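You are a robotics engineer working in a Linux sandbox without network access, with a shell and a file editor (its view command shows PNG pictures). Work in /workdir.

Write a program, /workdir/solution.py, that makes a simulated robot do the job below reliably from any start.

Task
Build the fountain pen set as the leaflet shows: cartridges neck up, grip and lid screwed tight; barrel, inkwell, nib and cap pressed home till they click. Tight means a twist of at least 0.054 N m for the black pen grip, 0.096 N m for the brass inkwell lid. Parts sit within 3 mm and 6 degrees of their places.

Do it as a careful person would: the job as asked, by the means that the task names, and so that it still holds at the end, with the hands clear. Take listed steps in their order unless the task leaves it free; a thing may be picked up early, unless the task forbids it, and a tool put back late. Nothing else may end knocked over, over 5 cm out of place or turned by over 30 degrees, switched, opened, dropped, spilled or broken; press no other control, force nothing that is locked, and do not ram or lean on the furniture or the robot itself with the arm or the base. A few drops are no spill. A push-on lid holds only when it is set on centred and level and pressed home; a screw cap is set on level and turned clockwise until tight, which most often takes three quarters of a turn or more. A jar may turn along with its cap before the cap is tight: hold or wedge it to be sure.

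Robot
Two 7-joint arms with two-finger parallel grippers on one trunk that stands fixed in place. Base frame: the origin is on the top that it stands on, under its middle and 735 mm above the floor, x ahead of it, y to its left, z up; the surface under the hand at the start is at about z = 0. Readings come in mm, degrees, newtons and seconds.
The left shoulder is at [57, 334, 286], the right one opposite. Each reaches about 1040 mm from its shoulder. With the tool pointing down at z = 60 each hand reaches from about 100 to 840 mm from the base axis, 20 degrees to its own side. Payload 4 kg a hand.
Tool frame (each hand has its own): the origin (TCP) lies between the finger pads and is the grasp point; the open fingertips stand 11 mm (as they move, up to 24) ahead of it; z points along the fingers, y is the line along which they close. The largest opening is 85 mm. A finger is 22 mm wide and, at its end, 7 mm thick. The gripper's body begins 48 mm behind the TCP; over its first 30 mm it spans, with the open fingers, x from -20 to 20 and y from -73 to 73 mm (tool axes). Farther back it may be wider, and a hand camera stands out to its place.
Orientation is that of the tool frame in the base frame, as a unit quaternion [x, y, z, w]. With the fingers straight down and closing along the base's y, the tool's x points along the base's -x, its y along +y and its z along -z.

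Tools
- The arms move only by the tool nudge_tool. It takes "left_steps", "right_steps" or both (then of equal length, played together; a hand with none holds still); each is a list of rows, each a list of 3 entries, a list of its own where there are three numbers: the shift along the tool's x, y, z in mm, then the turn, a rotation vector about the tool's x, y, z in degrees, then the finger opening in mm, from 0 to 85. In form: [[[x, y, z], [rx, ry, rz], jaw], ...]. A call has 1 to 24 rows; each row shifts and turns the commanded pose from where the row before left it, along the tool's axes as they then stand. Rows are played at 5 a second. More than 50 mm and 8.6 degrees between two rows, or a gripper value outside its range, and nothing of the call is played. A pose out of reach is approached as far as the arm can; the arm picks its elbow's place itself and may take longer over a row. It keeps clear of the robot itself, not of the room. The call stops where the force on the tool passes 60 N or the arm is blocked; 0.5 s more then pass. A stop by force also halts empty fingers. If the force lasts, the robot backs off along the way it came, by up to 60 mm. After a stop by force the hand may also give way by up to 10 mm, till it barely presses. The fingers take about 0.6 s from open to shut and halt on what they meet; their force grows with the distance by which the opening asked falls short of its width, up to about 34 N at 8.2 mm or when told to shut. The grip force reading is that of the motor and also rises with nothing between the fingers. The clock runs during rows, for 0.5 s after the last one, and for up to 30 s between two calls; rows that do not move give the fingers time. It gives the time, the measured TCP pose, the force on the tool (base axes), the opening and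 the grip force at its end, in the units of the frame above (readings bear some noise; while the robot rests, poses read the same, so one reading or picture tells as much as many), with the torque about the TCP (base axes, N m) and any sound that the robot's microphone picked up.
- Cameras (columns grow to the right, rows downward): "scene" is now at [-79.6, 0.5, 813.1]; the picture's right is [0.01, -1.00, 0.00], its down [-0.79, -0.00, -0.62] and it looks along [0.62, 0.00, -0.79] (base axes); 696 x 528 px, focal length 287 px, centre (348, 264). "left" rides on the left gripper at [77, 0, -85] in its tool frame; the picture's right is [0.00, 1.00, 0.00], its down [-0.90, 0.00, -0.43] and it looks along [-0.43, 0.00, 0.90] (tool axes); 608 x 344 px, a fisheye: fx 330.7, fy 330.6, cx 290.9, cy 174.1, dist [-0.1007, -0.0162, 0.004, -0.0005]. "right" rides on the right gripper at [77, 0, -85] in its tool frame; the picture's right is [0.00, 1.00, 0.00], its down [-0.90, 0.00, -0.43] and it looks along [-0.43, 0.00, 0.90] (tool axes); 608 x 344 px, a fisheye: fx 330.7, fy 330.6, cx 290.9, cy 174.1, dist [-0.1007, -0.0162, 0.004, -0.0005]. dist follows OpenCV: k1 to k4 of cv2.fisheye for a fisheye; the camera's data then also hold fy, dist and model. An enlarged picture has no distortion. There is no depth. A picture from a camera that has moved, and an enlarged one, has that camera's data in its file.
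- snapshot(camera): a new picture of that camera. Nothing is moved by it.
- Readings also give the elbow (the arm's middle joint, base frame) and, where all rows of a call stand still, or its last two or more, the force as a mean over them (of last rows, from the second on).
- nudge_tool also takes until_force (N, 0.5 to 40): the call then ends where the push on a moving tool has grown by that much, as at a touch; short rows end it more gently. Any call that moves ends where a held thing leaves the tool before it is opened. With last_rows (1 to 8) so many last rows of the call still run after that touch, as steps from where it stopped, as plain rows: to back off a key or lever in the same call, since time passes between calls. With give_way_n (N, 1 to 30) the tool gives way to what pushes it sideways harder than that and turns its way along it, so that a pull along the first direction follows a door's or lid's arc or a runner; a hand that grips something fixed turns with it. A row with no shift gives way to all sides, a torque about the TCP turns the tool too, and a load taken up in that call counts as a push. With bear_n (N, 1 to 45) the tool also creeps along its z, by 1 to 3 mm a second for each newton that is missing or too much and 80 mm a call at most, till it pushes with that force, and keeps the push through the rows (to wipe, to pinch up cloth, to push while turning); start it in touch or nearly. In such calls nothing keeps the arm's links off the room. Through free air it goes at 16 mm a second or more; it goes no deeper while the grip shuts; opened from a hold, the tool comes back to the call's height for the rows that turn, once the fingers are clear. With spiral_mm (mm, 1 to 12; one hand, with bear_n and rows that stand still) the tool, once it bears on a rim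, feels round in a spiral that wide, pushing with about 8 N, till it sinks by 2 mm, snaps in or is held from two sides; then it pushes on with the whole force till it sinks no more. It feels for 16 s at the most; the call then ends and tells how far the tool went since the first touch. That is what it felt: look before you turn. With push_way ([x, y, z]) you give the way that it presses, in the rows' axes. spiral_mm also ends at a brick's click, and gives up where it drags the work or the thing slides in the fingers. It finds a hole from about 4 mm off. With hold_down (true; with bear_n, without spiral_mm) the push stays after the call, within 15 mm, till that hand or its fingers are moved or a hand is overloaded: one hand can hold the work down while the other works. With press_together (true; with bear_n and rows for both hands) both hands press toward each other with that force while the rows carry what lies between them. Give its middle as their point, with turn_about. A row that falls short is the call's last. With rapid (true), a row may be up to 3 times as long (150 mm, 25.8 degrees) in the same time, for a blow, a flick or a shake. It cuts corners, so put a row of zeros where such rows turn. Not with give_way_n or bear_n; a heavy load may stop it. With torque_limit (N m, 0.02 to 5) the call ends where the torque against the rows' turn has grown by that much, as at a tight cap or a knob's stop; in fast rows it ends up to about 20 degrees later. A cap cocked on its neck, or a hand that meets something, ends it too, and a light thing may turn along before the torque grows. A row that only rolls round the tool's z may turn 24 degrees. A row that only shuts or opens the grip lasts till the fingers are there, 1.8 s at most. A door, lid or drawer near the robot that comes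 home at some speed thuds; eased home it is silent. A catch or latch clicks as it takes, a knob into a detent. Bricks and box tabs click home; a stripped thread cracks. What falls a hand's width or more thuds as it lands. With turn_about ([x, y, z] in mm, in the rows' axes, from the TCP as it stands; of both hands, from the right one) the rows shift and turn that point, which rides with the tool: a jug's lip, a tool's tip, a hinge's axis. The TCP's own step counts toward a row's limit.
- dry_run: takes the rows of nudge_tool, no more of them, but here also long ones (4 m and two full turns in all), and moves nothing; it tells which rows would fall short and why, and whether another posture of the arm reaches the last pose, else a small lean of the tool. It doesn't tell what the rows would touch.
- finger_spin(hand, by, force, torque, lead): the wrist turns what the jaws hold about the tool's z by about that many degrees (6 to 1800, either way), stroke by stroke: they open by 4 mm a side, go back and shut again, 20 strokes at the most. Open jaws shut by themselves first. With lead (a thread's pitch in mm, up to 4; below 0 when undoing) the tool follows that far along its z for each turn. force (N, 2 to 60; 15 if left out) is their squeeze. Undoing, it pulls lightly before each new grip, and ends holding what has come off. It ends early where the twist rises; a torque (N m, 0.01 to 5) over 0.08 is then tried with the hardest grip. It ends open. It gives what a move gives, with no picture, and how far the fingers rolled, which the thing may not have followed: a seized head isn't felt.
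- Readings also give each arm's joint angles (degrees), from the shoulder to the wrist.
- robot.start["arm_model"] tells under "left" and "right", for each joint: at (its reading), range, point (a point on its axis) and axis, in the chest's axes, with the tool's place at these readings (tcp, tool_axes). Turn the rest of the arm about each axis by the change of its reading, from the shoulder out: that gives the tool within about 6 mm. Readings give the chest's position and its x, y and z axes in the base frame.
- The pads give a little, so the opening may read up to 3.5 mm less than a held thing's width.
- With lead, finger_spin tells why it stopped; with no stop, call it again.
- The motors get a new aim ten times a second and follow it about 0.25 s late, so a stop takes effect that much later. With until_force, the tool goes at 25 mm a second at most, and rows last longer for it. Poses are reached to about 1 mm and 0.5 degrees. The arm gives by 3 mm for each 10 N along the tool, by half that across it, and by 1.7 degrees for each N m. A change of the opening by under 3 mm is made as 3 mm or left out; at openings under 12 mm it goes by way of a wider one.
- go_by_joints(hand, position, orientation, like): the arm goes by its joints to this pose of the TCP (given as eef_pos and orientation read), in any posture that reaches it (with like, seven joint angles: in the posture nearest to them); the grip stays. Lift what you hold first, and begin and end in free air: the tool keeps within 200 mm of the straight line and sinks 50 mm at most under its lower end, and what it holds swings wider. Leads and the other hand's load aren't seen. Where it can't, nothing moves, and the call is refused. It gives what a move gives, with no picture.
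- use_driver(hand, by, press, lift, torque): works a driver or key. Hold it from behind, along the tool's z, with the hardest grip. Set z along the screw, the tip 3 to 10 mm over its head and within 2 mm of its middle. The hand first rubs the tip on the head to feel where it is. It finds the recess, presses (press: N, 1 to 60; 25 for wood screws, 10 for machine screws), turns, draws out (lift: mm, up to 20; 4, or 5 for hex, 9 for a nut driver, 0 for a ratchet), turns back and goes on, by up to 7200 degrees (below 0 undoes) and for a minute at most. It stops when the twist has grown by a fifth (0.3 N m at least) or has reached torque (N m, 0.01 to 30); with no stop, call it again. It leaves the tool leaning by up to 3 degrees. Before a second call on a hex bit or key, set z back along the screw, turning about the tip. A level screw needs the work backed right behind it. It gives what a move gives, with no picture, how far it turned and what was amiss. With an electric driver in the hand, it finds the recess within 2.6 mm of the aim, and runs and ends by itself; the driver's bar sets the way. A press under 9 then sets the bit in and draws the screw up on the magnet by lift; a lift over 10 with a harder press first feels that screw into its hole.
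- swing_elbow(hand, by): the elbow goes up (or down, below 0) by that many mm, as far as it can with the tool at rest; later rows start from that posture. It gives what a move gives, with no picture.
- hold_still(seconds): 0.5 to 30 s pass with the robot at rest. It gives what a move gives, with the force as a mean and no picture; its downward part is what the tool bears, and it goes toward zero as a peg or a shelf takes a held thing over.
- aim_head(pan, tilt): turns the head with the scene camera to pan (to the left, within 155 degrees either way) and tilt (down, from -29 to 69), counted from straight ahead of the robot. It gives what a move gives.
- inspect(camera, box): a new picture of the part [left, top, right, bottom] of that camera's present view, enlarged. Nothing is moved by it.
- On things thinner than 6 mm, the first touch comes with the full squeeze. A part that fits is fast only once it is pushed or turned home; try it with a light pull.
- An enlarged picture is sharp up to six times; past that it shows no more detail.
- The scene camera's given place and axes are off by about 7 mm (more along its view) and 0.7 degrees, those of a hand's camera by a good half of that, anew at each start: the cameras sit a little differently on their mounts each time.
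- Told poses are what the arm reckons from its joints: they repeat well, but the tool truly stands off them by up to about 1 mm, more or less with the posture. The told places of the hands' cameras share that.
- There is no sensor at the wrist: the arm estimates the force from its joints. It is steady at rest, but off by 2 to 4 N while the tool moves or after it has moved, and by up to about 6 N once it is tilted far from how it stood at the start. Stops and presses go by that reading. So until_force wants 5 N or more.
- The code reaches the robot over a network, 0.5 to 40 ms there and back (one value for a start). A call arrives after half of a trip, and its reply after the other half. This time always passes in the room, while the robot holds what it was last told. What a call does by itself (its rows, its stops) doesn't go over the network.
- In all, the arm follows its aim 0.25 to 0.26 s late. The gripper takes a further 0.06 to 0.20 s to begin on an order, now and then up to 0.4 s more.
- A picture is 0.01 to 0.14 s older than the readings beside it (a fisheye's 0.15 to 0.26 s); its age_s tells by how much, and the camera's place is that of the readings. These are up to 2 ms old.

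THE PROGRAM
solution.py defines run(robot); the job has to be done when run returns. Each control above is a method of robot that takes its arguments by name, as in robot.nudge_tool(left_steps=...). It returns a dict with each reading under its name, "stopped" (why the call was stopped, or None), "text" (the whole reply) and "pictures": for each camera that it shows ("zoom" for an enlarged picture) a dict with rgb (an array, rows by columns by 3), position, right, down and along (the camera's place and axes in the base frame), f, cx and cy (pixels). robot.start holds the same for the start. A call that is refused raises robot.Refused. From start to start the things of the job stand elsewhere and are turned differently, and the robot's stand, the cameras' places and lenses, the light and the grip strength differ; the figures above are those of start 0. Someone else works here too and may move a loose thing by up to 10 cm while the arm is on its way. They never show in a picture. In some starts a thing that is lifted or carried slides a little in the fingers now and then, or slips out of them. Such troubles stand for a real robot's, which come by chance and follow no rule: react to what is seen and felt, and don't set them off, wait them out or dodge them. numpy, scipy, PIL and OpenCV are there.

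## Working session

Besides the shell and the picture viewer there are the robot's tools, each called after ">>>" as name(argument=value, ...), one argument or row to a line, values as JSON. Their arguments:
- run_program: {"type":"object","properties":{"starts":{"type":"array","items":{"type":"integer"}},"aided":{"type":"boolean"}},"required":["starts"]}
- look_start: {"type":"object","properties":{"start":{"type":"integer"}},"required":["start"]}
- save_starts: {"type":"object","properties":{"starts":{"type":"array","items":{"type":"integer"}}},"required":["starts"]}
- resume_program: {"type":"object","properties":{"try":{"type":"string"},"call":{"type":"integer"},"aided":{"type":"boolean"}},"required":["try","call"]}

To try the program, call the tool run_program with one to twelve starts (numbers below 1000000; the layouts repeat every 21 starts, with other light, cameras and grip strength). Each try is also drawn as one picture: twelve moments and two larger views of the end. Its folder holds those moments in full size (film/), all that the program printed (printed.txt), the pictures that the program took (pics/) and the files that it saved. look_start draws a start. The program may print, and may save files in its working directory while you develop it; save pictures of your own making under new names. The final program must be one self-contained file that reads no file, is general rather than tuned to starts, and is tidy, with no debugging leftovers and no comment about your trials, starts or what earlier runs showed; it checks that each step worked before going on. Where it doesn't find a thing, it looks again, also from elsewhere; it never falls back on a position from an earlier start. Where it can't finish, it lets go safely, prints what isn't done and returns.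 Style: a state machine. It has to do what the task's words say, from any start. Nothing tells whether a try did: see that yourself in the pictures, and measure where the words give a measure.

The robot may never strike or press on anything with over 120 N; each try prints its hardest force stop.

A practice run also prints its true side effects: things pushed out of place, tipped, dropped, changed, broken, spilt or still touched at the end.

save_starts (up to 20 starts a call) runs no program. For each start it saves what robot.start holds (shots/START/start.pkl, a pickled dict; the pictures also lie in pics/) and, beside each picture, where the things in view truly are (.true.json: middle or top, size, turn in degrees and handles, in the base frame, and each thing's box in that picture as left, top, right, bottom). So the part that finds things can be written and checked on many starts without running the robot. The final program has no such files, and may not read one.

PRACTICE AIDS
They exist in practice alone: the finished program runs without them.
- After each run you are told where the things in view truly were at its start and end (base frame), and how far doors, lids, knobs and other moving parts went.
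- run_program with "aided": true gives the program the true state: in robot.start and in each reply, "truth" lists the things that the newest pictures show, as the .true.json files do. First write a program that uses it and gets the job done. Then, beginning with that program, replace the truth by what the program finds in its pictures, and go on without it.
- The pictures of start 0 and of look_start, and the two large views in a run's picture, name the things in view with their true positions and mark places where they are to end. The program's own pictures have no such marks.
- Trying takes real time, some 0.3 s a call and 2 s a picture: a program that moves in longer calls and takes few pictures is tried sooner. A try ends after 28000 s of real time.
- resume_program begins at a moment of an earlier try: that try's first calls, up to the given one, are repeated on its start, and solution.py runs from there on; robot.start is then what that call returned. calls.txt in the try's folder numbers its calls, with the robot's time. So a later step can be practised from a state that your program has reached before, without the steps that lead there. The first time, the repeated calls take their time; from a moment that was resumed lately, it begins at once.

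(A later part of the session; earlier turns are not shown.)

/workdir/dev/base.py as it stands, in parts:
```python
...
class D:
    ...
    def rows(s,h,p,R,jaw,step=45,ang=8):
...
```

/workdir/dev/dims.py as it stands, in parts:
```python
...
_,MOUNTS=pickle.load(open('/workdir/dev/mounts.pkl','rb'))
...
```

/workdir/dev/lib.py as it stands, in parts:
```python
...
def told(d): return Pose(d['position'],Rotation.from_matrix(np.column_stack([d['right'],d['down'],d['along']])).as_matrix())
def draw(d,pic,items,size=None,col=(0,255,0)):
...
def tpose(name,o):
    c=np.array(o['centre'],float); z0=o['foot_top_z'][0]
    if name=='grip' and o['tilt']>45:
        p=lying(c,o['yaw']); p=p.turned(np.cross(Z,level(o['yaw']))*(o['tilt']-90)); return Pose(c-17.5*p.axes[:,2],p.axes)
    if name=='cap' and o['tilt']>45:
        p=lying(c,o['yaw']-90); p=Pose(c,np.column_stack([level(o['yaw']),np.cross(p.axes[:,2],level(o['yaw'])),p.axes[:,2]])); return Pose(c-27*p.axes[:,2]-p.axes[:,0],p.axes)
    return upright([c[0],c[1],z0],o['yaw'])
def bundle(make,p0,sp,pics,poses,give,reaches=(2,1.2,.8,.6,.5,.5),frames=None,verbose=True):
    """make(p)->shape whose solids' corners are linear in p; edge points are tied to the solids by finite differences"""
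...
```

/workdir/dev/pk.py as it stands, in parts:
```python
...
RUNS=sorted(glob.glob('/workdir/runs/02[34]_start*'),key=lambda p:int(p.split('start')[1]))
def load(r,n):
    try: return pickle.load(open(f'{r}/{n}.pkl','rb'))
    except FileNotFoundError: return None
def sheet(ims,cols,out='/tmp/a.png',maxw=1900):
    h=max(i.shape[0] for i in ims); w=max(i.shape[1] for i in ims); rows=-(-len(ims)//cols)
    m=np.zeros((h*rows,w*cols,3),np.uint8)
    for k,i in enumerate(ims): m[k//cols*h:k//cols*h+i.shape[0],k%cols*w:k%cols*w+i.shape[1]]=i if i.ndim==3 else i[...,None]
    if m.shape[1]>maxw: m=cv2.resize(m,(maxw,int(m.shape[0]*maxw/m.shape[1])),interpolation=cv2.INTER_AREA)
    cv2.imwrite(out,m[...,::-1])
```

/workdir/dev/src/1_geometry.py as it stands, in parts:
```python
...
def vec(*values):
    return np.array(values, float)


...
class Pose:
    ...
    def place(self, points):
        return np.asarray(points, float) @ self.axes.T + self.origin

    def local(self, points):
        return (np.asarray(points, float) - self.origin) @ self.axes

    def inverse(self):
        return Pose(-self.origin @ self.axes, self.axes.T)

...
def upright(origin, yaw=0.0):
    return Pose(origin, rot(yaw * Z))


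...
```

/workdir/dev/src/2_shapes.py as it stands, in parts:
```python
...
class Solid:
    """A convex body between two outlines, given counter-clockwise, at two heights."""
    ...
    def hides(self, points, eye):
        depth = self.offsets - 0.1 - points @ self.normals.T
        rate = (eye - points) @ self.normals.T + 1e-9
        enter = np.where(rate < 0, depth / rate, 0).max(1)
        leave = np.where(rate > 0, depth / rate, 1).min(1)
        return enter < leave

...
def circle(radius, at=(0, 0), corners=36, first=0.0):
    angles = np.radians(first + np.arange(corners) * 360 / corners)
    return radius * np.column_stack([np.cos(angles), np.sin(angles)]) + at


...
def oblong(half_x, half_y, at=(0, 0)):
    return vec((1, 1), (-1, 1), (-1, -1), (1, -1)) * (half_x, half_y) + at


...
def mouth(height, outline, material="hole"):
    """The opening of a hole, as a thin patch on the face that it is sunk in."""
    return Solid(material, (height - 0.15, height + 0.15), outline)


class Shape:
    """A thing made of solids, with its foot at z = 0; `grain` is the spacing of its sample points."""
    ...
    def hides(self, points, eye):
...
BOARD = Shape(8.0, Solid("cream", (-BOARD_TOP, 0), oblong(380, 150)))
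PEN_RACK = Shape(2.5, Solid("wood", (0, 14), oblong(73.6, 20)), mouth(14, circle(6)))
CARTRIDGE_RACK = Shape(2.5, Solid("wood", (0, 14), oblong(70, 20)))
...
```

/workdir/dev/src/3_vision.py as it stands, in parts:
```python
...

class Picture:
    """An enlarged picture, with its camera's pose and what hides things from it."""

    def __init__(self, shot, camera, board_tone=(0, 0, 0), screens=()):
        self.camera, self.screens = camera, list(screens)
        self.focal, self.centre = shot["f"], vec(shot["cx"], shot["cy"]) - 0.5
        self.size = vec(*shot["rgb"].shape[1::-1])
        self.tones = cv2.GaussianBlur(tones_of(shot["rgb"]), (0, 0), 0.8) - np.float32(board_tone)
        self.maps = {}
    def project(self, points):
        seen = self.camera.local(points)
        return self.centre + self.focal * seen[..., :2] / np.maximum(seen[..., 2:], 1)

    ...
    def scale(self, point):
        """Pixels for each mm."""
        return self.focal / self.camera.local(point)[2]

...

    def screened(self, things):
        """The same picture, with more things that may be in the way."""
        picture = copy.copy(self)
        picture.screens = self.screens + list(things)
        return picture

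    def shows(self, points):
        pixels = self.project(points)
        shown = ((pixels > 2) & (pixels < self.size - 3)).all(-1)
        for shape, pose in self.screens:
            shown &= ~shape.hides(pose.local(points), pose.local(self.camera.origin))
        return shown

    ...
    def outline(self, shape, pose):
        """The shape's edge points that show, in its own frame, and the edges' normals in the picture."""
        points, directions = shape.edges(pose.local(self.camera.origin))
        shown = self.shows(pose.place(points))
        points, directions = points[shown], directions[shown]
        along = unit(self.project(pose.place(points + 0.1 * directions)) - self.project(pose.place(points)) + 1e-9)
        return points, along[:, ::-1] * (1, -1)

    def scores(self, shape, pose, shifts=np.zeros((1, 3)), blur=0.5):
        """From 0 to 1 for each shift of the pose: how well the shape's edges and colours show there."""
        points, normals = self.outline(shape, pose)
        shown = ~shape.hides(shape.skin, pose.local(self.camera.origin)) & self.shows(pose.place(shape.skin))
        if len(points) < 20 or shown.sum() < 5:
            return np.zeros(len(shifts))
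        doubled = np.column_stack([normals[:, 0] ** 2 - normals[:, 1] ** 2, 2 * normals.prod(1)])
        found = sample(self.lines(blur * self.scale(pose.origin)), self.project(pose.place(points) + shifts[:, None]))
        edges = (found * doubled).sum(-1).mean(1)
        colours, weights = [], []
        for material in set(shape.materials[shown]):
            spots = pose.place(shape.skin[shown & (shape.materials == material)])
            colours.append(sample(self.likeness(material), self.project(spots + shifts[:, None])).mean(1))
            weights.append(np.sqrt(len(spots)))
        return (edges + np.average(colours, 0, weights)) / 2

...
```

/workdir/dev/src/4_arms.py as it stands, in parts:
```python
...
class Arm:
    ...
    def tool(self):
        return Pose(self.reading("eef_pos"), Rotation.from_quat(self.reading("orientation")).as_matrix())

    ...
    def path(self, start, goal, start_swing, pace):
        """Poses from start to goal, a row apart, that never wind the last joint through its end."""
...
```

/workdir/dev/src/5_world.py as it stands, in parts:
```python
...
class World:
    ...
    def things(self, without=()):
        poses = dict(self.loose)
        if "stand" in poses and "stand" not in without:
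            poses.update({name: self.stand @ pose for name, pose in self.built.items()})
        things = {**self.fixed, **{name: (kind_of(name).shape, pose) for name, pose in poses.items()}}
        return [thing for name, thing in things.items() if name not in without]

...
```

```bash
cd /workdir; cat dev/src/5_world.py dev/lib.py dev/pk.py dev/dims.py dev/tsurvey.py dev/log.py dev/calw.py
```

```text
# ------------------------------------------------------------------- world

@dataclass(frozen=True)
class Kind:
    """What is known of a loose thing."""
    shape: Shape
    colour: str             # the material that gives it away
    symmetry: float         # the turn after which it is the same again; 0 if it is round
    width: float = 0.0      # between the pads, held from above
    pinch: float = 0.0      # the height of the fingertips on it, held from above
    headings: tuple = ()    # where the hand's camera may be, seen from it; none if anywhere
    waist: float = 0.0      # the height on it of the pads' middle, held crosswise


KINDS = {
    "stand": Kind(STAND, "green", 360),
    "inkwell": Kind(INKWELL, "blue", 90, 42.0, 14.0, (0, 90, 180, 270), 8.0),
    "lid": Kind(LID, "brass", 0, 32.0, 2.0),
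    "barrel": Kind(BARREL, "peach", 60, 15.0, 36.0, (30, 90, 150, 210, 270, 330), 20.0),
    "cap": Kind(CAP, "peach", 360, 16.2, 22.0, (0, 15, -15, 30, -30, 45, -45), 4.0),
    "grip": Kind(GRIP, "black", 0, 11.6, 19.0, (), 5.0),
    "cartridge": Kind(CARTRIDGE, "blue", 0, 7.4, 38.0, (), 22.0),
    "nib": Kind(NIB, "brass", 360, 8.4, 12.0, (), -2.0),
}
FIXTURES = {
    "board": (BOARD, Pose()),
    "pen rack": (PEN_RACK, Pose((-125, 70, 0))),
    "cartridge rack": (CARTRIDGE_RACK, Pose((202, -70, 0))),
    "peg": (PEG, Pose((-260.4, 14.8, 0))),
}
RACKED = {"barrel": (-70, 70, 0), "nib": (-180, 70, 4),
          "cartridge 1": (157, -70, 0), "cartridge 2": (202, -70, 0), "cartridge 3": (247, -70, 0)}
LOOSE = ["stand", "inkwell", "lid", "barrel", "cap", "grip", "cartridge 1", "cartridge 2", "cartridge 3", "nib"]
SEEN = 0.5
AT_REST = vec(5, 5, 0.5, 0.2, 0.2, 5)


def kind_of(name):
    return KINDS[name.split()[0]]


def middle_of(shape, pose):
    return pose.place(shape.length / 2 * Z)


class Relief:
    """The height of what stands on the table, cell by cell."""

    CELL, CORNER, SIZE = 2.0, vec(-100, -800), (500, 800)

    def __init__(self, things):
        self.heights, self.widened = np.zeros(self.SIZE, np.float32), {}
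        for shape, pose in things:
            for solid in shape.solids:
                cells = self.cells(pose.place(solid.corners))
                area = tuple(slice(low, high + 1) for low, high in zip(cells.min(0), cells.max(0)))
                spots = np.moveaxis(np.mgrid[area], 0, -1) * self.CELL + self.CORNER
                normals = solid.normals @ pose.axes.T
                limits = (solid.offsets + normals @ pose.origin - spots @ normals[:, :2].T) / (normals[:, 2] + 1e-9)
                top = limits[..., normals[:, 2] > -1e-9].min(-1)
                bottom = limits[..., normals[:, 2] <= -1e-9].max(-1)
                self.heights[area] = np.maximum(self.heights[area], np.where(top > bottom, top, 0))

    def cells(self, points):
        return np.clip(np.round((points[..., :2] - self.CORNER) / self.CELL).astype(int), 0, np.array(self.SIZE) - 1)

    def under(self, points, margin=0):
        """The greatest height within the margin of each point."""
        if margin not in self.widened:
            across = 2 * round(margin / self.CELL) + 1
            self.widened[margin] = cv2.dilate(self.heights, cv2.getStructuringElement(cv2.MORPH_ELLIPSE, (across, across)))
        cells = self.cells(points)
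        return self.widened[margin][cells[..., 0], cells[..., 1]]


class World:
    """Where things are: fixtures and loose things in the base frame, built-in parts in the stand's."""

    def __init__(self):
        self.fixed, self.loose, self.built = {}, {}, {}

    def lay_board(self, board, leaflet):
        self.fixed = {name: (shape, board @ pose) for name, (shape, pose) in FIXTURES.items()}
        self.fixed["leaflet"] = (LEAFLET, leaflet)
        self.loose = {name: board @ Pose(spot) for name, spot in RACKED.items() if name not in self.built}

    @property
    def board(self):
        return self.fixed["board"][1]

    @property
    def stand(self):
        return self.loose["stand"]

    def shape(self, name):
        if name == "stand":
            return Group([(STAND, Pose()), *((kind_of(part).shape, pose) for part, pose in self.built.items())])
        return kind_of(name).shape

    def things(self, without=()):
        poses = dict(self.loose)
        if "stand" in poses and "stand" not in without:
            poses.update({name: self.stand @ pose for name, pose in self.built.items()})
        things = {**self.fixed, **{name: (kind_of(name).shape, pose) for name, pose in poses.items()}}
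        return [thing for name, thing in things.items() if name not in without]

    def relief(self, without=()):
        return Relief(self.things(without))

    def survey(self, pictures, wanted):
        """Confirms the loose things where they were, and searches the pictures for those that are gone."""
        names = [name for name in LOOSE if name not in self.built and name in wanted]
        for name in names:
            if name in self.loose:
                self.keep(name, *self.match(name, pictures, [self.loose[name]], 4.0))
        for name in names:
            if name not in self.loose:
                self.keep(name, *self.find(name, pictures))

    def keep(self, name, pose, score):
        self.loose[name] = pose
        if score < SEEN:
            del self.loose[name]

    def match(self, name, pictures, poses, reach):
        """The best fit near one of the poses, in the picture that shows most of it, and its score."""
        shape = self.shape(name)
        middle = middle_of(shape, poses[0])
        picture = max(pictures, key=lambda picture: picture.inset(middle)).screened(self.things([name]))
        pose, _ = search(picture, shape, poses, reach, step=max(1.5, reach / 9))
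        if pose.tilt > 20 or kind_of(name).symmetry:
            middle = middle_of(shape, pose)
            pose, _ = search(picture, shape, [pose.turned(turn * Z, middle) for turn in (0, -3, 3, -6, 6)], 3.0, 1.0)
        give = AT_REST * ((1, 1, 1, 1, 1, 1) if pose.tilt > 20 or kind_of(name).symmetry else (1, 1, 1, 1, 1, 0))
        pose = refine(picture, shape, pose, give)
        return pose, picture.scores(shape, pose)[0]

    def find(self, name, pictures):
        """Tries the thing in all its ways of resting on each patch of its colour that nothing else explains."""
        kind, relief = kind_of(name), self.relief()
        spots = []
        for picture in pictures:
            for pixel in picture.patches(kind.colour, self.things(), self.board.origin):
                spot = picture.lift(pixel, BOARD_TOP + 10)
                if np.all(np.abs(self.board.local(spot)[:2]) < (530, 270)) and not any(
                        np.linalg.norm(spot - other) < 8 for other, _, _ in spots):
                    spots.append((spot, picture, pixel))
        best = Pose(), 0.0
        for spot, picture, pixel in spots:
            floors = {BOARD_TOP} if name == "stand" else {
                round(float(relief.under(picture.lift(pixel, z)))) for z in (5, 15, 35)}
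            for floor, attitudes in itertools.product([z for z in floors if z < 35], resting_attitudes(name)):
                poses = [resting_pose(kind.shape, axes, floor, picture, pixel) for axes in attitudes]
                best = max(best, self.match(name, pictures, poses, 27 if name == "stand" else 12), key=lambda fit: fit[1])
        return best


def resting_attitudes(name):
    """Lists of a thing's axes: standing and, unless it is the stand, lying and upside down."""
    standing = [rot(yaw * Z) for yaw in np.arange(0, kind_of(name).symmetry or 1, 12)]
    if name == "stand":
        return [standing]
    upside_down = [axes @ rot(180 * X) for axes in standing]
    if name == "lid":
        return [standing, upside_down]
    roll = rot(60 * Z) if name == "cap" else np.eye(3)
    return [standing, upside_down, [lying((0, 0, 0), toward).axes @ roll for toward in range(0, 360, 12)]]


def resting_pose(shape, axes, floor, picture, pixel):
    """The shape on a floor, with its middle at a pixel."""
    middle = axes @ (shape.length / 2 * Z)
    height = floor - (shape.corners @ axes.T)[:, 2].min() + middle[2]
    return Pose(picture.lift(pixel, height) - middle, axes)


import glob,sys
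sys.path.insert(0,'/workdir/dev')
from pk import *
for _f in sorted(glob.glob('/workdir/dev/src/[0-9]_*.py')): exec(compile(open(_f).read(),_f,'exec'))
np.set_printoptions(precision=2,suppress=True,linewidth=220)
_a=np.radians(25.5); MNT=Pose((76.9,-.1,-84.45),np.array([[0,1,0],[-np.cos(_a),0,-np.sin(_a)],[-np.sin(_a),0,np.cos(_a)]]).T)
def told(d): return Pose(d['position'],Rotation.from_matrix(np.column_stack([d['right'],d['down'],d['along']])).as_matrix())
def draw(d,pic,items,size=None,col=(0,255,0)):
    k=2; im=cv2.resize(d['rgb'],None,fx=k,fy=k,interpolation=cv2.INTER_CUBIC); P=[]
    for sh,po in items:
        pts,_=pic.outline(sh,po); u=(pic.project(po.place(pts))+.5)*k-.5; P.append(u)
        for a in u: cv2.circle(im,(int(round(a[0]*8)),int(round(a[1]*8))),10,col,-1,cv2.LINE_AA,3)
    if size and len(np.vstack(P)):
        P=np.vstack(P); c=(P.min(0)+P.max(0))/2; h=(P.max(0)-P.min(0)).max()*.6+10
        M=np.array([[1,0,h-c[0]],[0,1,h-c[1]]])*size/(2*h); im=cv2.warpAffine(cv2.GaussianBlur(im,(0,0),max(.1,h/size*.7)),M,(size,size),flags=cv2.INTER_LINEAR)
    return im
def tpose(name,o):
    c=np.array(o['centre'],float); z0=o['foot_top_z'][0]
    if name=='grip' and o['tilt']>45:
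        p=lying(c,o['yaw']); p=p.turned(np.cross(Z,level(o['yaw']))*(o['tilt']-90)); return Pose(c-17.5*p.axes[:,2],p.axes)
    if name=='cap' and o['tilt']>45:
        p=lying(c,o['yaw']-90); p=Pose(c,np.column_stack([level(o['yaw']),np.cross(p.axes[:,2],level(o['yaw'])),p.axes[:,2]])); return Pose(c-27*p.axes[:,2]-p.axes[:,0],p.axes)
    return upright([c[0],c[1],z0],o['yaw'])
def bundle(make,p0,sp,pics,poses,give,reaches=(2,1.2,.8,.6,.5,.5),frames=None,verbose=True):
    """make(p)->shape whose solids' corners are linear in p; edge points are tied to the solids by finite differences"""
    p=np.array(p0,float); sp=np.array(sp,float); poses=list(poses); starts=list(poses); ch=np.zeros((len(pics),6))
    for reach in reaches:
        sh=make(p); alts=[make(p+1e-3*e) for e in np.eye(len(p))]
        H=np.diag(1/sp**2); b=-(p-p0)/sp**2; keep=[]; allr=[]
        for k,pic in enumerate(pics):
            fr=np.eye(3) if frames is None else frames[k]; ab=starts[k].place(sh.length/2*Z)
            mv=lambda c: starts[k].turned(fr@(c[3:]*give[3:]),ab).shifted(fr@(c[:3]*give[:3]))
            po=mv(ch[k]); eye=po.local(pic.camera.origin); pts,n=pic.outline(sh,po)
            if len(pts)<20: keep.append(None); continue
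            u=pic.project(po.place(pts)); R=max(1.5,reach*pic.scale(ab)); off,w=pic.crossings(u,n,R); w=w/(1+(off/(.25*R))**2)/(.25*R)**2*60/len(pts); allr+=list(np.abs(off)/pic.scale(ab))
            Jp=np.zeros((len(pts),len(p)))
            for j,a in enumerate(alts):
                if isinstance(sh,Wire): q=a.points[[np.argmin(np.linalg.norm(sh.points-x,axis=1)) for x in pts]]; dq=q-pts
                else:
                    dq=np.zeros_like(pts); best=np.full(len(pts),1e9)
                    for s0,s1 in zip(sh.solids,a.solids):
                        A0=np.vstack([s0.foot,s0.top,s0.foot]); B0=np.vstack([np.roll(s0.foot,-1,0),np.roll(s0.top,-1,0),s0.top]); A1=np.vstack([s1.foot,s1.top,s1.foot]); B1=np.vstack([np.roll(s1.foot,-1,0),np.roll(s1.top,-1,0),s1.top])
                        key=(k,id(s0))
                        if key not in _c:
                            t=np.clip(((pts[:,None]-A0)*(B0-A0)).sum(-1)/((B0-A0)**2).sum(-1),0,1); dd=np.linalg.norm(A0+t[...,None]*(B0-A0)-pts[:,None],axis=-1); i=dd.argmin(1); _c[key]=(i,t[np.arange(len(i)),i][:,None],dd.min(1))
                        i,t,dd=_c[key]; m=dd<best-1e-9; best[m]=dd[m]; dq[m]=((A1-A0)[i]*(1-t)+(B1-B0)[i]*t)[m]
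                Jp[:,j]=((pic.project(po.place(pts+dq))-u)*n).sum(1)/1e-3
            _c.clear()
            Jc=np.column_stack([((pic.project(mv(ch[k]+1e-3*e).place(pts))-u)*n).sum(1)/1e-3 for e in np.eye(6)])
            Hc=Jc.T@(w[:,None]*Jc)+np.eye(6); bc=Jc.T@(w*off)-ch[k]; Hx=Jp.T@(w[:,None]*Jc); S=Hx@np.linalg.inv(Hc)
            H+=Jp.T@(w[:,None]*Jp)-S@Hx.T; b+=Jp.T@(w*off)-S@bc; keep.append((Hc,bc,Hx,mv))
        dp=np.linalg.solve(H,b); p=p+dp
        for k,e in enumerate(keep):
            if e: ch[k]+=np.linalg.solve(e[0],e[1]-e[2].T@dp); fr=np.eye(3) if frames is None else frames[k]; poses[k]=starts[k].turned(fr@(ch[k][3:]*give[3:]),starts[k].place(sh.length/2*Z)).shifted(fr@(ch[k][:3]*give[:3]))
    if verbose: print(p,'\n +-',np.sqrt(np.diag(np.linalg.inv(H))),'med res %.3f'%np.median(allr))
    return p,poses
_c={}
import pickle,glob,sys,numpy as np,cv2
RUNS=sorted(glob.glob('/workdir/runs/02[34]_start*'),key=lambda p:int(p.split('start')[1]))
def load(r,n):
    try: return pickle.load(open(f'{r}/{n}.pkl','rb'))
    except FileNotFoundError: return None
def sheet(ims,cols,out='/tmp/a.png',maxw=1900):
    h=max(i.shape[0] for i in ims); w=max(i.shape[1] for i in ims); rows=-(-len(ims)//cols)
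    m=np.zeros((h*rows,w*cols,3),np.uint8)
    for k,i in enumerate(ims): m[k//cols*h:k//cols*h+i.shape[0],k%cols*w:k%cols*w+i.shape[1]]=i if i.ndim==3 else i[...,None]
    if m.shape[1]>maxw: m=cv2.resize(m,(maxw,int(m.shape[0]*maxw/m.shape[1])),interpolation=cv2.INTER_AREA)
    cv2.imwrite(out,m[...,::-1])
from lib import *
_,MOUNTS=pickle.load(open('/workdir/dev/mounts.pkl','rb'))
SH=dict(cap=CAP,stand=STAND,nib=NIB,barrel=BARREL,grip=GRIP,inkwell=INKWELL,lid=LID,cart=CARTRIDGE)
SLAB=Shape(50,Solid('wood',(0,14),oblong(30,30)))
def data(n,kinds=('near','far')):
    out=[]
    for r in RUNS:
      for k in kinds:
        d=load(r,f'{n}_{k}'); tool=told(d)@MNT.inverse()
        o=max(d['T']['carts'].values(),key=lambda o:o['centre'][1]) if n=='cart' else d['T'][n]
        p=tpose(n,o); pic=Picture(d,tool@MOUNTS[r,d['cam']],screens=[(SLAB,p.at_height(9))] if n in('nib','barrel','cart') else [])
        if n=='cap':
            c=p.place(27*Z); p=max([p,p.turned(44*p.axes[:,2],c),p.turned(-44*p.axes[:,2],c)],key=lambda q:search(pic,CAP,[q],3,.7)[1])
        out.append((d,pic,p,tool,r))
    return out
def report(n,D,poses,sh):
    e=np.array([np.r_[(q.place(sh.length/2*Z)-p.place(sh.length/2*Z))@t.axes,wrap(q.yaw-p.yaw) if p.tilt<45 else wrap(bearing(q.axes[:,2])-bearing(p.axes[:,2]))] for (d,pic,p,t,r),q in zip(D,poses)])
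    print(n,'near',e[0::2].mean(0),e[0::2].std(0),'far',e[1::2].mean(0),e[1::2].std(0)); return e
from lib import *
def scene(r):
    P=[]; d=load(r,'sl'); b=d['T']['board']; B=upright(b['centre'][:2]+[9],b['yaw']); G=Group(FIXTURES.values()); 
    for n in('sl','sr'):
        d=load(r,n); pic=Picture(d,told(d)); q=refine(pic,G,search(pic,G,[B],25,2)[0],vec(10,10,10,1,1,1),reaches=(8,5,3,2))
        g=q.place(BOARD.skin); g=g[pic.shows(g)]; tone=np.median(sample(pic.tones,pic.project(g)),0)
        P.append(Picture(d,B@q.inverse()@told(d),tone))
    l=d['T']['leaflet']; return P,B,upright(l['centre'][:2]+[0],l['yaw']),d
if __name__=='__main__':
  for r in RUNS:
    P,B,L,d=scene(r); w=World(); w.lay_board(B,L); sc={}; k=w.keep
    def keep(n,p,s): sc[n]=s; k(n,p,s)
    w.keep=keep; t0=time.time(); w.survey(P,LOOSE); t1=time.time(); s1=dict(sc); w.survey(P,LOOSE); out=[]
    for n in LOOSE:
        if n not in w.loose: out.append('%s MISSING %.2f'%(n,sc[n])); continue
        if n.startswith('cart'): out.append('%.2f'%s1[n]); continue
        t=tpose(n,d['T'][n]); sh=kind_of(n).shape; q=w.loose[n]; sym=kind_of(n).symmetry
        a=wrap(q.yaw-t.yaw,sym or 1e-9) if t.tilt<45 else wrap(bearing(q.axes[:,2])-bearing(t.axes[:,2]))
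        out.append('%s %.2f/%.1f/%.0f%s'%(n[:4],s1[n],np.linalg.norm(middle_of(sh,q)-middle_of(sh,t)),a,' TILT' if abs(q.tilt-t.tilt)>10 else ''))
    print(r[-4:],'%.1f %.1f'%(t1-t0,time.time()-t1),*out)
import pickle
from PIL import Image
np.set_printoptions(precision=1,suppress=True,linewidth=200)
class Log:
    def __init__(s,link): s.l=link; s.T={}; s.up(link.readings); s.sc=link.readings['pictures']['scene']
    def up(s,r):
        for o in r.get('truth') or []:
            k=o['name'].split()[-1]
            if k=='cartridge': s.T.setdefault('carts',{})[round(o['centre'][1]/20)]=o
            s.T[k]=o
        s.tl=r.get('truth'); return r
    def zoom(s,cam,box,name):
        r=s.up(s.l.call('inspect',camera=cam,box=[int(b) for b in box])); d=dict(r['pictures']['zoom']); d['truth']=s.tl; d['cam']=cam; d['T']=dict(s.T)
        d['reading']={k:v for k,v in s.l.readings.items() if k not in('pictures','text','arm_model')}
        pickle.dump(d,open(name+'.pkl','wb')); return d
    def at(s,arm,P,half,name):
        time.sleep(.6); q=arm.tool.local(P)-[77,0,-85]; c=np.array([[0,1,0],[-.903,0,-.43],[-.43,0,.903]])@q
        r=np.hypot(c[0],c[1]); t=np.arctan2(r,c[2]); td=t*(1-.1007*t**2-.0162*t**4); u=np.array([290.9,174.1])+330.7*td*c[:2]/max(r,1e-9); hh=half/np.linalg.norm(q)*330.7
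        return s.zoom(arm.name,[max(0,u[0]-hh),max(0,u[1]-hh),min(608,u[0]+hh),min(344,u[1]+hh)],name)
from lib import *
def wire2(p):
    w,zt,hw,zb,tz,lay,th,px,pz,pw,pn,nd=p
    return Wire((((hw-1.5,w+1,zt-tz),(hw-1.5,w+6,zt-tz)),((7,w,zt),(-7,w,zt)),((-hw,w,6),(-hw,w,-24)),((-hw,w+.3,zb),(-hw,w+2.3,zb)),((hw,w+2,zb),(hw,w+4.5,zb)),
      ((hw,w+lay,6),(hw,w+lay,-22)),((hw,w+th,7),(hw,w+th,-12)),((px,pn+.6,pz),(px,pw-.6,pz)),((px,.2*pn,pz-.8*nd),(px,.9*pn,pz-.1*nd)),((px,pw,pz-.5),(px,pw,pz-2.5))),
      [(x,42.65,z) for x in(-8,0,8) for z in(-22,-8,7)])
D=[(r,h,load(r,'cal_'+h)) for r in RUNS for h in('left','right')]
pics=[Picture(d,MNT,(np.log(150),0,0)) for _,_,d in D]
p=vec(42.65,11,10.9,-26.31,1.2,1.56,6.65,10.61,-48.69,15.27,7.83,2.11); W=wire2(p); poses=[]
for pic in pics:
    t0=time.time(); q,s=search(pic,W,[Pose(k*MNT.axes[:,2]) for k in np.arange(-13,14,1.)],11,.75,MNT.axes.T[:2])
    q=refine(pic,W,q,vec(3,3,3,.6,.6,.6)); poses.append(q); print('%.2f %.2f|'%(s,pic.scores(W,q,blur=.3)[0]),end='')
print(time.time()-t0)
p,poses=bundle(wire2,p,[.01,.01,.3,.5,1,.5,.5,6,4,3,2,1],pics,poses,vec(3,3,3,1,1,1),reaches=(1,.6,.5,.4,.3,.3,.3,.3))
C=[q.inverse()@MNT for q in poses]; W=wire2(p)
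a=np.array([np.r_[(c.origin-MNT.origin)@MNT.axes,rotvec_of(c.axes@MNT.axes.T)@MNT.axes] for c in C]); print(a.mean(0),a.std(0))
pickle.dump((p,{(r,h):c for (r,h,_),c in zip(D,C)}),open('/workdir/dev/mounts.pkl','wb'))
for (r,h,d),pic,q,x in zip(D,pics,poses,a):
    pts,n=pic.outline(W,q); off,w=pic.crossings(pic.project(q.place(pts)),n,2.5); print(r[-7:],h[0],x,'res %.2f'%np.median(abs(off)),len(pts))
```

View /workdir/start0/pics/000_scene.png

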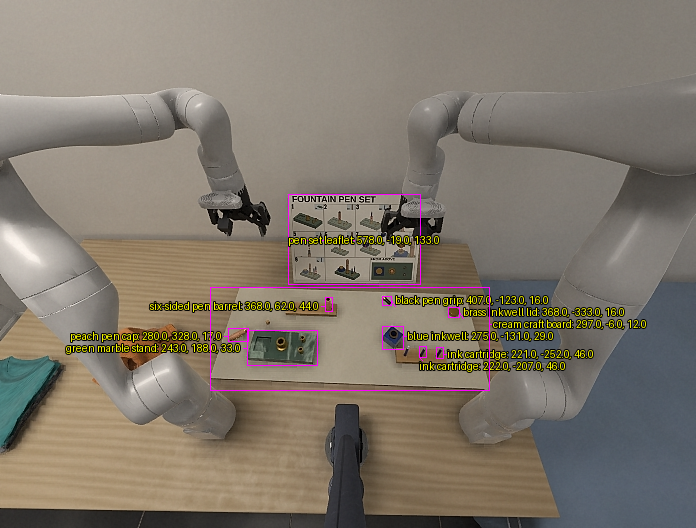

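```bash
cd /workdir; cat dev/e20.py; cat dev/lay.py; python3 dev/lay.py; python3 - <<'E'
import sys; sys.path.insert(0,'dev')
from pk import *
d=load(RUNS[0],'sl'); print(d.keys()); print(d['rgb'].shape,d['f'],d['cx'],d['cy']); 
for o in d['truth']: print(o)
sheet([load(r,n)['rgb'] for r in RUNS[:2] for n in ('sl','sr')],2)
E
```

```text
def run(robot):
    link=Link(robot); g=Log(link); A={n:Arm(link,n) for n in('left','right')}; rng=np.random.default_rng(int(abs(robot.start['left_eef_pos'][0])*10))
    for a in A.values():
        try: a.unfold()
        except Setback as e: print('UNFOLD',e)
        print(a.name,a.tool.origin,a.reading('joint angles'),link.readings['time_s'],link.readings['stopped'])
    link.call('aim_head',pan=0,tilt=62); time.sleep(.5)
    r=g.up(link.call('snapshot',camera='scene')); c=r['pictures']['scene']; pickle.dump(dict(c,truth=g.tl),open('scene.pkl','wb'))
    def pix(P): q=np.array(P,float)-c['position']; z=q@c['along']; return np.array([c['cx']+c['f']*(q@c['right'])/z,c['cy']+c['f']*(q@c['down'])/z])
    for n,(y0,y1) in dict(sl=(-60,480),sr=(-520,20)).items():
        u=np.array([pix([x,y,9]) for x in(100,530) for y in(y0,y1)]); g.zoom('scene',[*u.min(0),*u.max(0)],n)
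    T=g.T; cal=set()
    def arm_for(p,want):
        for n in (want,'left' if want=='right' else 'right'):
            if 245<np.linalg.norm((p-A[n].shoulder)[:2])<700: return A[n]
        return A[want]
    cur=None
    b=T['board']; B=upright(b['centre'][:2]+[9],b['yaw'])
    spots=[('cap',T['cap']['centre'],'left',35),('stand',T['stand']['centre'],'left',100),('nib',B.place([-180,70,21]),'left',50),('barrel',B.place([-70,70,35]),'left',80),
           ('grip',T['grip']['centre'],'right',35),('inkwell',T['inkwell']['centre'],'right',47),('lid',T['lid']['centre'],'right',35),('cart',B.place([157,-70,37]),'right',85)]
    for name,p,want,z in spots:
        p=np.array(p,float); a=arm_for(p,want)
        if cur and cur is not a: cur.move(cur.tool.at_height(220),cur.rest)
        cur=a; out=bearing(p-a.shoulder); hd=out+rng.uniform(-110,110)
        if p[0]>380 and abs(wrap(hd))<80: hd=out+rng.choice([-110,110]); hd=hd if abs(wrap(hd))>80 else 2*out-hd
        e=np.r_[rng.uniform(-9,9,2),0]; t=pointing_down(p+e,hd).at_height(max(z+90,150)); a.jaw=85 if a.name not in cal else 50
        s=a.move(a.tool.at_height(max(a.tool.origin[2],170)),t.at_height(max(170,z+90)),t)
        if a.name not in cal: time.sleep(.6); g.zoom(a.name,[140,150,440,344],'cal_'+a.name); cal.add(a.name); a.set_jaw(50)
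        g.at(a,p,110 if name=='stand' else 65,name+'_far'); print(name,a.name,'swing %.0f q7 %.0f'%(a.swing(t),a.reading('joint angles')[6]),a.tool.origin-t.origin,s,g.T.get(name,{}).get('centre'),p)
        if name in g.T and name!='nib': p=np.array(g.T[name]['centre'],float)
        t=pointing_down(p,hd).at_height(max(z+45,115)); a.move(t); g.at(a,p,60 if name=='stand' else 40,name+'_near')
    p=np.array(g.T['barrel']['centre'],float); a=A['right']
    if cur is not a: cur.move(cur.tool.at_height(220),cur.rest)
    t=pointing_down(p,90).at_height(80); a.jaw=30; a.move(a.tool.at_height(200),t.at_height(200),t.at_height(120)); g.at(a,p,40,'b_pre')
    p=np.array(g.T['barrel']['centre'],float); t=pointing_down(p,90).at_height(80); a.move(t,pace=10); a.set_jaw(0)
    def rep(n):
        g.at(a,a.tool.place([0,0,25]),35,n); o=g.T['barrel']; print(n,'%.0f'%link.readings['time_s'],a.tool.local(o['centre']),o['yaw'],o['tilt'],'w',a.width,link.sounds)
    rep('b0'); a.move(t.at_height(130),pace=15); rep('b1')
    for i,q in enumerate([(300,-80,190),(330,150,190),(280,-50,190),(330,100,190)]):
        a.move(a.tool.at_height(190),pointing_down(q,90 if i%2 else 30),pace=30); rep('b%d'%(i+2))
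        if a.width<3: break
    print({k:v['centre'] for k,v in g.T.items() if k!='carts'})
import json,numpy as np
def truth(s):
    T={}
    for c in('scene','left','right'):
        try: t=json.load(open(f'/workdir/shots/{s}/pics/000_{c}.true.json'))['things']
        except Exception: continue
        for o in t:
            k=o['name'].split()[-1]
            if k=='cartridge':
                T.setdefault(k,[]); 
                if all(o['centre']!=q['centre'] for q in T[k]): T[k].append(o)
            else: T[k]=o
    return T
if __name__=='__main__':
  L=np.array([57,334]);R=np.array([57,-334])
  for s in range(20):
    T=truth(s); st=T['stand']; c=np.array(st['centre'][:2]); a=np.radians(st['yaw']); u=np.array([np.cos(a),np.sin(a)])
    f=lambda p:'%3d/%3d'%(np.linalg.norm(p-L),np.linalg.norm(p-R))
    g=lambda k:f(np.array(T[k]['centre'][:2])) if k in T else '   -   '
    print('%2d'%s,'stand',c,'%4d'%st['yaw'],f(c),'hold',f(c+58*u),'pock',f(c-58*u),'grip',g('grip'),'cap',g('cap'),'ink',g('inkwell'),'lid',g('lid'),'bar',g('barrel'),'leaf x',T['leaflet']['centre'][0])
 0 stand [243. 188.]  -93 236/554 hold 273/498 pock 208/609 grip 575/408 cap 223/698 ink 513/297 lid 735/311 bar 413/503 leaf x 578.0
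 1 stand [237.  92.]  -77 301/462 hold 355/416 pock 249/510 grip 518/288 cap 221/628 ink 538/466 lid 744/297 bar 446/475 leaf x 572.0
 2 stand [242. 232.]  -96 211/595 hold 239/538 pock 196/652 grip 468/475 cap 383/637 ink 517/280 lid 741/289 bar 409/468 leaf x 571.0
 3 stand [237. 236.]  101 204/597 hold 173/649 pock 245/547 grip 431/469 cap 270/725 ink 594/356 lid 372/408 bar 383/554 leaf x 573.0
 4 stand [239.  84.]    6 309/455 hold 341/487 pock 284/430 grip 524/499 cap 241/541 ink 264/584 lid 680/358 bar 383/554 leaf x 572.0
 5 stand [290. 103.]  -49 328/495 hold 385/477 pock 270/518 grip 500/552 cap 432/630 ink 639/456 lid 791/382 bar 517/477 leaf x 626.0
 6 stand [240.  88.]   69 306/459 hold 279/517 pock 341/402 grip 270/611 cap 382/736 ink 443/515 lid 630/387 bar 383/554 leaf x 572.0
 7 stand [245. 120.]  -89 284/491 hold 331/438 pock 243/545 grip 419/487 cap 239/692 ink 536/468 lid 627/229 bar 401/521 leaf x 576.0
 8 stand [288. 180.]  -89 277/563 hold 314/511 pock 249/616 grip 591/297 cap 370/647 ink 576/474 lid 753/298 bar 470/499 leaf x 630.0
 9 stand [300. 108.]  -90 331/504 hold 373/454 pock 295/555 grip 471/518 cap 399/739 ink 635/386 lid 667/241 bar 452/546 leaf x 621.0
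10 stand [323. 279.]  167 271/668 hold 213/660 pock 329/681 grip 597/440 cap 343/590 ink 660/352 lid 710/180 bar 446/475 leaf x 575.0
11 stand [310. 187.] -165 292/579 hold 255/542 pock 336/618 grip 616/305 cap 475/654 ink 617/394 lid 787/430 bar 517/477 leaf x 622.0
12 stand [243. 209.]  -96 224/573 hold 256/517 pock 203/630 grip 650/403 cap 305/602 ink 562/294 lid 707/180 bar 435/478 leaf x 566.0
13 stand [243.   7.] -116 376/388 hold 411/330 pock 346/446 grip 602/356 cap 339/705 ink 585/261 lid 756/335 bar 423/485 leaf x 569.0
14 stand [421. 252.]  124 373/689 hold 333/715 pock 417/668 grip 366/523 cap 261/609 ink 584/321 lid 740/243 bar 498/490 leaf x 628.0
15 stand [309.  86.] -135 353/489 hold 357/433 pock 358/546 grip 505/514 cap 369/743 ink 572/443 lid 686/312 bar 452/546 leaf x 627.0
16 stand [249. 107.]  104 297/480 hold 246/528 pock 350/436 grip 436/592 cap 232/661 ink 432/509 lid 675/337 bar 380/551 leaf x 572.0
17 stand [247. 150.]  156 264/519 hold 210/525 pock 319/520 grip 632/378 cap 352/667 ink 552/451 lid 751/273 bar 446/475 leaf x 576.0
18 stand [241.  91.]  143 304/463 hold 249/480 pock 360/453 grip 407/580 cap 358/736 ink 507/481 lid 579/280 bar 383/554 leaf x 576.0
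19 stand [244. 186.]  -81 238/552 hold 283/502 pock 199/604 grip 309/613 cap 230/739 ink 592/387 lid 658/364 bar 394/536 leaf x 577.0
dict_keys(['position', 'right', 'down', 'along', 'f', 'cx', 'cy', 'age_s', 'rgb', 'truth', 'cam', 'T', 'reading'])
(528, 696, 3) 1016.3 620.9 226.5
{'name': 'green marble stand', 'centre': [237.0, 92.0, 33.0], 'size': [184.0, 84.0, 48.0], 'yaw': -77.0, 'tilt': 0, 'foot_top_z': [9.0, 57.0]}
{'name': 'ink cartridge', 'centre': [235.0, -207.0, 46.0], 'size': [7.0, 7.0, 73.0], 'yaw': -90.0, 'tilt': 0, 'foot_top_z': [9.0, 82.0]}
{'name': 'ink cartridge', 'centre': [235.0, -252.0, 46.0], 'size': [7.0, 7.0, 73.0], 'yaw': -90.0, 'tilt': 0, 'foot_top_z': [9.0, 82.0]}
{'name': 'ink cartridge', 'centre': [235.0, -297.0, 46.0], 'size': [7.0, 7.0, 73.0], 'yaw': -90.0, 'tilt': 0, 'foot_top_z': [9.0, 82.0]}
{'name': 'six-sided pen barrel', 'centre': [375.0, 20.0, 44.0], 'size': [15.0, 17.0, 70.0], 'yaw': -90.0, 'tilt': 0, 'foot_top_z': [9.0, 79.0]}
{'name': 'black pen grip', 'centre': [270.0, -139.0, 16.0], 'size': [14.0, 14.0, 35.0], 'yaw': 109.0, 'tilt': 94, 'foot_top_z': [7.0, 24.0]}
{'name': 'gold pen nib', 'centre': [375.0, 130.0, 30.0], 'size': [8.0, 8.0, 34.0], 'yaw': -90.0, 'tilt': 0, 'foot_top_z': [13.0, 47.0]}
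{'name': 'peach pen cap', 'centre': [265.0, 259.0, 17.0], 'size': [18.0, 16.0, 54.0], 'yaw': -131.0, 'tilt': 90, 'foot_top_z': [9.0, 25.0]}
{'name': 'blue inkwell', 'centre': [430.0, -54.0, 29.0], 'size': [42.0, 42.0, 40.0], 'yaw': 37.0, 'tilt': 0, 'foot_top_z': [9.0, 49.0]}
{'name': 'brass inkwell lid', 'centre': [354.0, -349.0, 16.0], 'size': [32.0, 32.0, 13.0], 'yaw': 99.0, 'tilt': 0, 'foot_top_z': [9.0, 22.0]}
{'name': 'orange t-shirt', 'centre': [211.0, 537.0, 38.0], 'corners': [[270.0, 432.0, 7.0], [259.0, 620.0, 7.0], [146.0, 644.0, 7.0], [141.0, 514.0, 10.0]], 'top_z': 132.0, 'own_corners': [[138.0, 537.0, 1.0], [210.0, 551.0, 1.0], [264.0, 444.0, 1.0], [162.0, 622.0, 1.0]], 'lies_open': 0.19, 'neck': [290.0, 528.0, 7.0]}
```

```bash
cd /workdir/dev; cat > /tmp/rk.py <<'E'
import sys; sys.path.insert(0,'/workdir/dev')
from dims import *
# fit racks in hand pictures (far) in board frame
def mk(p):
    x0,x1,hy,h,r,cx=p
    return Shape(2.5,Solid('wood',(0,h),oblong((x1-x0)/2,hy,((x0+x1)/2,0))),mouth(h,circle(r,(cx,0))))
pics=[];poses=[];DD=[]
for r in RUNS:
  for n in('nib_far','barrel_far'):
    d=load(r,n); tool=told(d)@MNT.inverse(); b=d['T']['board']; 
    bar=tpose('barrel',load(r,'sl')['T']['barrel']); nib=tpose('nib',load(r,'sl')['T']['nib'])
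    c=(bar.origin+nib.origin)/2; c[2]=9; P=upright(c,bar.yaw)
    pic=Picture(d,tool@MOUNTS[r,d['cam']],screens=[(BARREL,bar),(NIB,nib)]); pics.append(pic); poses.append(P); DD.append(d)
p,q=bundle(mk,[-80,80,20,14,6,0],[5,5,1,1,1,1],pics,poses,vec(.5,.5,.5,.2,.2,.3),reaches=(5,4,3,2,1.5,1,1,.7))
sheet([draw(d,pic,[(mk(p),a)],400) for d,pic,a in list(zip(DD,pics,q))[:8]],4)
def mk2(p):
    x0,x1,hy,h=p
    return Shape(2.5,Solid('wood',(0,h),oblong((x1-x0)/2,hy,((x0+x1)/2,0))))
pics=[];poses=[]
for r in RUNS:
    d=load(r,'cart_far'); tool=told(d)@MNT.inverse(); cs=sorted(load(r,'sr')['T']['carts'].values(),key=lambda o:o['centre'][1])
    if len(cs)!=3: continue
    P=tpose('cart',cs[1]); pic=Picture(d,tool@MOUNTS[r,d['cam']],screens=[(CARTRIDGE,tpose('cart',c)) for c in cs]); pics.append(pic); poses.append(P)
p,q=bundle(mk2,[-70,70,20,14],[5,5,1,1],pics,poses,vec(.5,.5,.5,.2,.2,.3),reaches=(5,4,3,2,1.5,1,1,.7))
E
python3 /tmp/rk.py
```

```text
[-79.65  80.04  19.93  13.73   5.95   0.2 ] 
 +- [0.14 0.12 0.02 0.11 0.02 0.12] med res 0.055
[-70.3   69.26  19.87  13.88] 
 +- [0.17 0.36 0.03 0.15] med res 0.057
```

View /tmp/a.png

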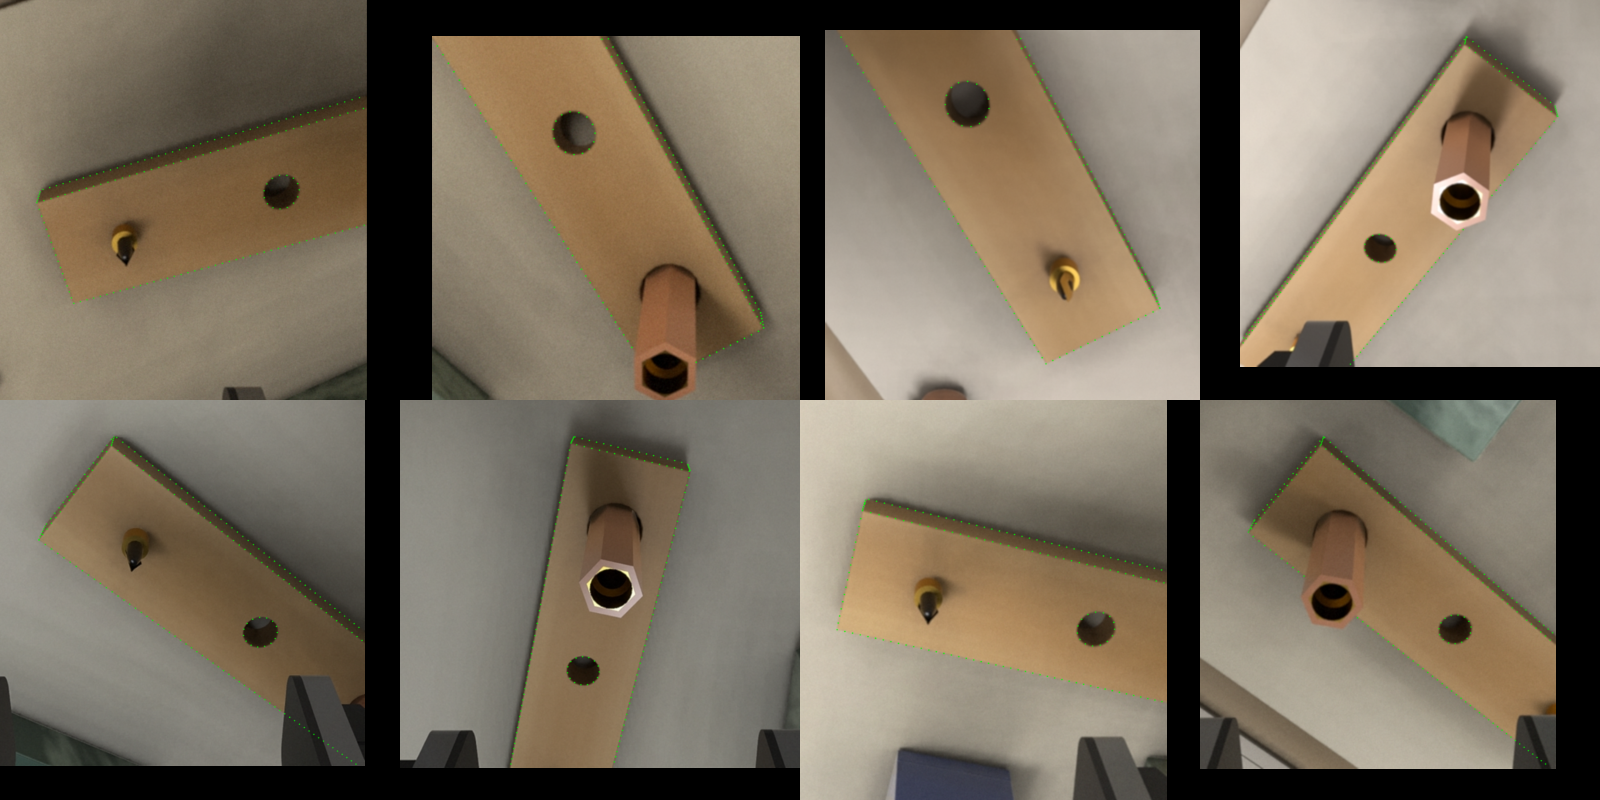

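```bash
cd /workdir/dev; python3 - <<'E'
import re
def sub(f,a,b):
    s=open(f).read(); assert s.count(a)==1,(f,a,s.count(a)); open(f,'w').write(s.replace(a,b))
sub('src/2_shapes.py','oblong(73.6, 20)','oblong(80, 20)')
sub('src/3_vision.py','''    def screened(self, things):
        """The same picture, with more things that may be in the way."""
        picture = copy.copy(self)
        picture.screens = self.screens + list(things)
        return picture
''','''    def screened(self, things, point, radius):
        """The same picture, with those of the things as screens that may hide something near a point."""
        picture = copy.copy(self)
        picture.screens = list(self.screens)
        for shape, pose in things:
            pixels = (self.project(pose.place(shape.corners)) - self.project(point)) / self.scale(point)
            if shape is not BOARD and np.all(pixels.min(0) < radius) and np.all(pixels.max(0) > -radius):
                picture.screens.append((shape, pose))
        return picture
''')
sub('src/3_vision.py','''        points, normals = self.outline(shape, pose)
        shown = ~shape.hides(shape.skin, pose.local(self.camera.origin)) & self.shows(pose.place(shape.skin))
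        if len(points) < 20 or shown.sum() < 5:
            return np.zeros(len(shifts))
''','''        budget = max(80000 // len(shifts), 150)
        points, normals = (thinned(rows, budget) for rows in self.outline(shape, pose))
        skin, materials = thinned(shape.skin, 2 * budget), thinned(shape.materials, 2 * budget)
        shown = ~shape.hides(skin, pose.local(self.camera.origin)) & self.shows(pose.place(skin))
        if len(points) < 20 or shown.sum() < 5:
            return np.zeros(len(shifts))
''')
sub('src/3_vision.py','''set(shape.materials[shown]):
            spots = pose.place(shape.skin[shown & (shape.materials == material)])''','''sorted(set(materials[shown])):
            spots = pose.place(skin[shown & (materials == material)])''')
sub('src/3_vision.py','''class Picture:''','''def thinned(rows, count):
    return rows[np.linspace(0, len(rows) - 1, min(count, len(rows))).astype(int)]


class Picture:''')
sub('src/5_world.py','''.screened(self.things([name]))''','''
        picture = picture.screened(self.things([name]), middle, np.ptp(shape.corners, axis=0).max() / 2 + reach)''')
E
timeout 900 python3 tsurvey.py
```

```text
art1 16.3 0.7 stan 0.82/0.5/0 inkw 0.80/1.3/-0 lid 0.83/0.9/0 barr 0.71/0.2/0 cap 0.61/0.9/-1 grip 0.63/0.9/1 0.66 0.69 0.68 nib 0.52/0.6/6
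art2 17.6 0.7 stan 0.77/1.1/-0 inkw 0.82/0.5/-0 lid 0.78/1.4/-0 TILT barr 0.70/0.6/3 cap 0.64/11.0/-1 grip 0.61/0.7/-1 0.62 0.65 0.65 nib 0.55/0.9/9
art3 19.6 2.4 stan 0.79/0.7/0 inkw 0.79/1.3/1 lid 0.78/0.6/0 barr 0.69/0.1/1 cap 0.63/0.6/-0 grip 0.57/0.7/-2 0.64 0.66 0.65 nib MISSING 0.42
art4 19.4 6.3 stan 0.65/0.2/-0 inkw 0.69/0.6/1 lid 0.80/1.2/0 barr 0.69/0.2/1 cap 0.62/0.5/1 grip 0.68/0.5/-0 0.68 0.70 0.70 nib MISSING 0.41
art5 14.7 0.6 stan 0.78/0.6/-0 inkw 0.76/1.6/-1 lid 0.78/1.1/0 barr 0.71/0.2/-2 cap 0.72/0.8/0 grip 0.55/16.2/175 0.66 0.70 0.69 nib 0.54/1.0/2
art6 23.2 3.4 stan 0.76/0.7/0 inkw 0.71/1.0/-0 lid 0.78/0.7/-0 TILT barr 0.69/0.4/3 cap 0.69/0.4/0 grip 0.83/133.1/-44 0.62 0.65 0.64 nib MISSING 0.40
art7 18.5 0.6 stan 0.82/1.1/-0 inkw 0.75/1.4/-0 lid 0.78/1.6/0 barr 0.69/0.5/1 cap 0.58/1.8/-0 grip 0.72/0.9/2 0.64 0.63 0.67 nib 0.50/0.9/12
art8 14.8 0.6 stan 0.81/1.9/0 inkw 0.81/2.2/-1 lid 0.82/1.0/-0 barr 0.72/0.3/2 cap 0.69/1.6/0 grip 0.75/1.6/2 0.64 0.65 0.67 nib 0.52/1.7/5
rt10 18.5 0.6 stan 0.79/0.9/1 inkw 0.80/1.3/-1 lid 0.78/0.8/-0 barr 0.71/0.3/1 cap 0.65/0.3/0 grip 0.62/0.2/-2 0.64 0.67 0.67 nib 0.54/0.9/5
rt11 13.1 0.6 stan 0.80/0.6/-0 inkw 0.76/0.5/0 lid 0.79/1.1/-0 barr 0.72/0.2/-2 cap 0.58/11.3/0 grip 0.57/0.1/-1 0.67 0.69 0.69 nib 0.54/0.9/5
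```

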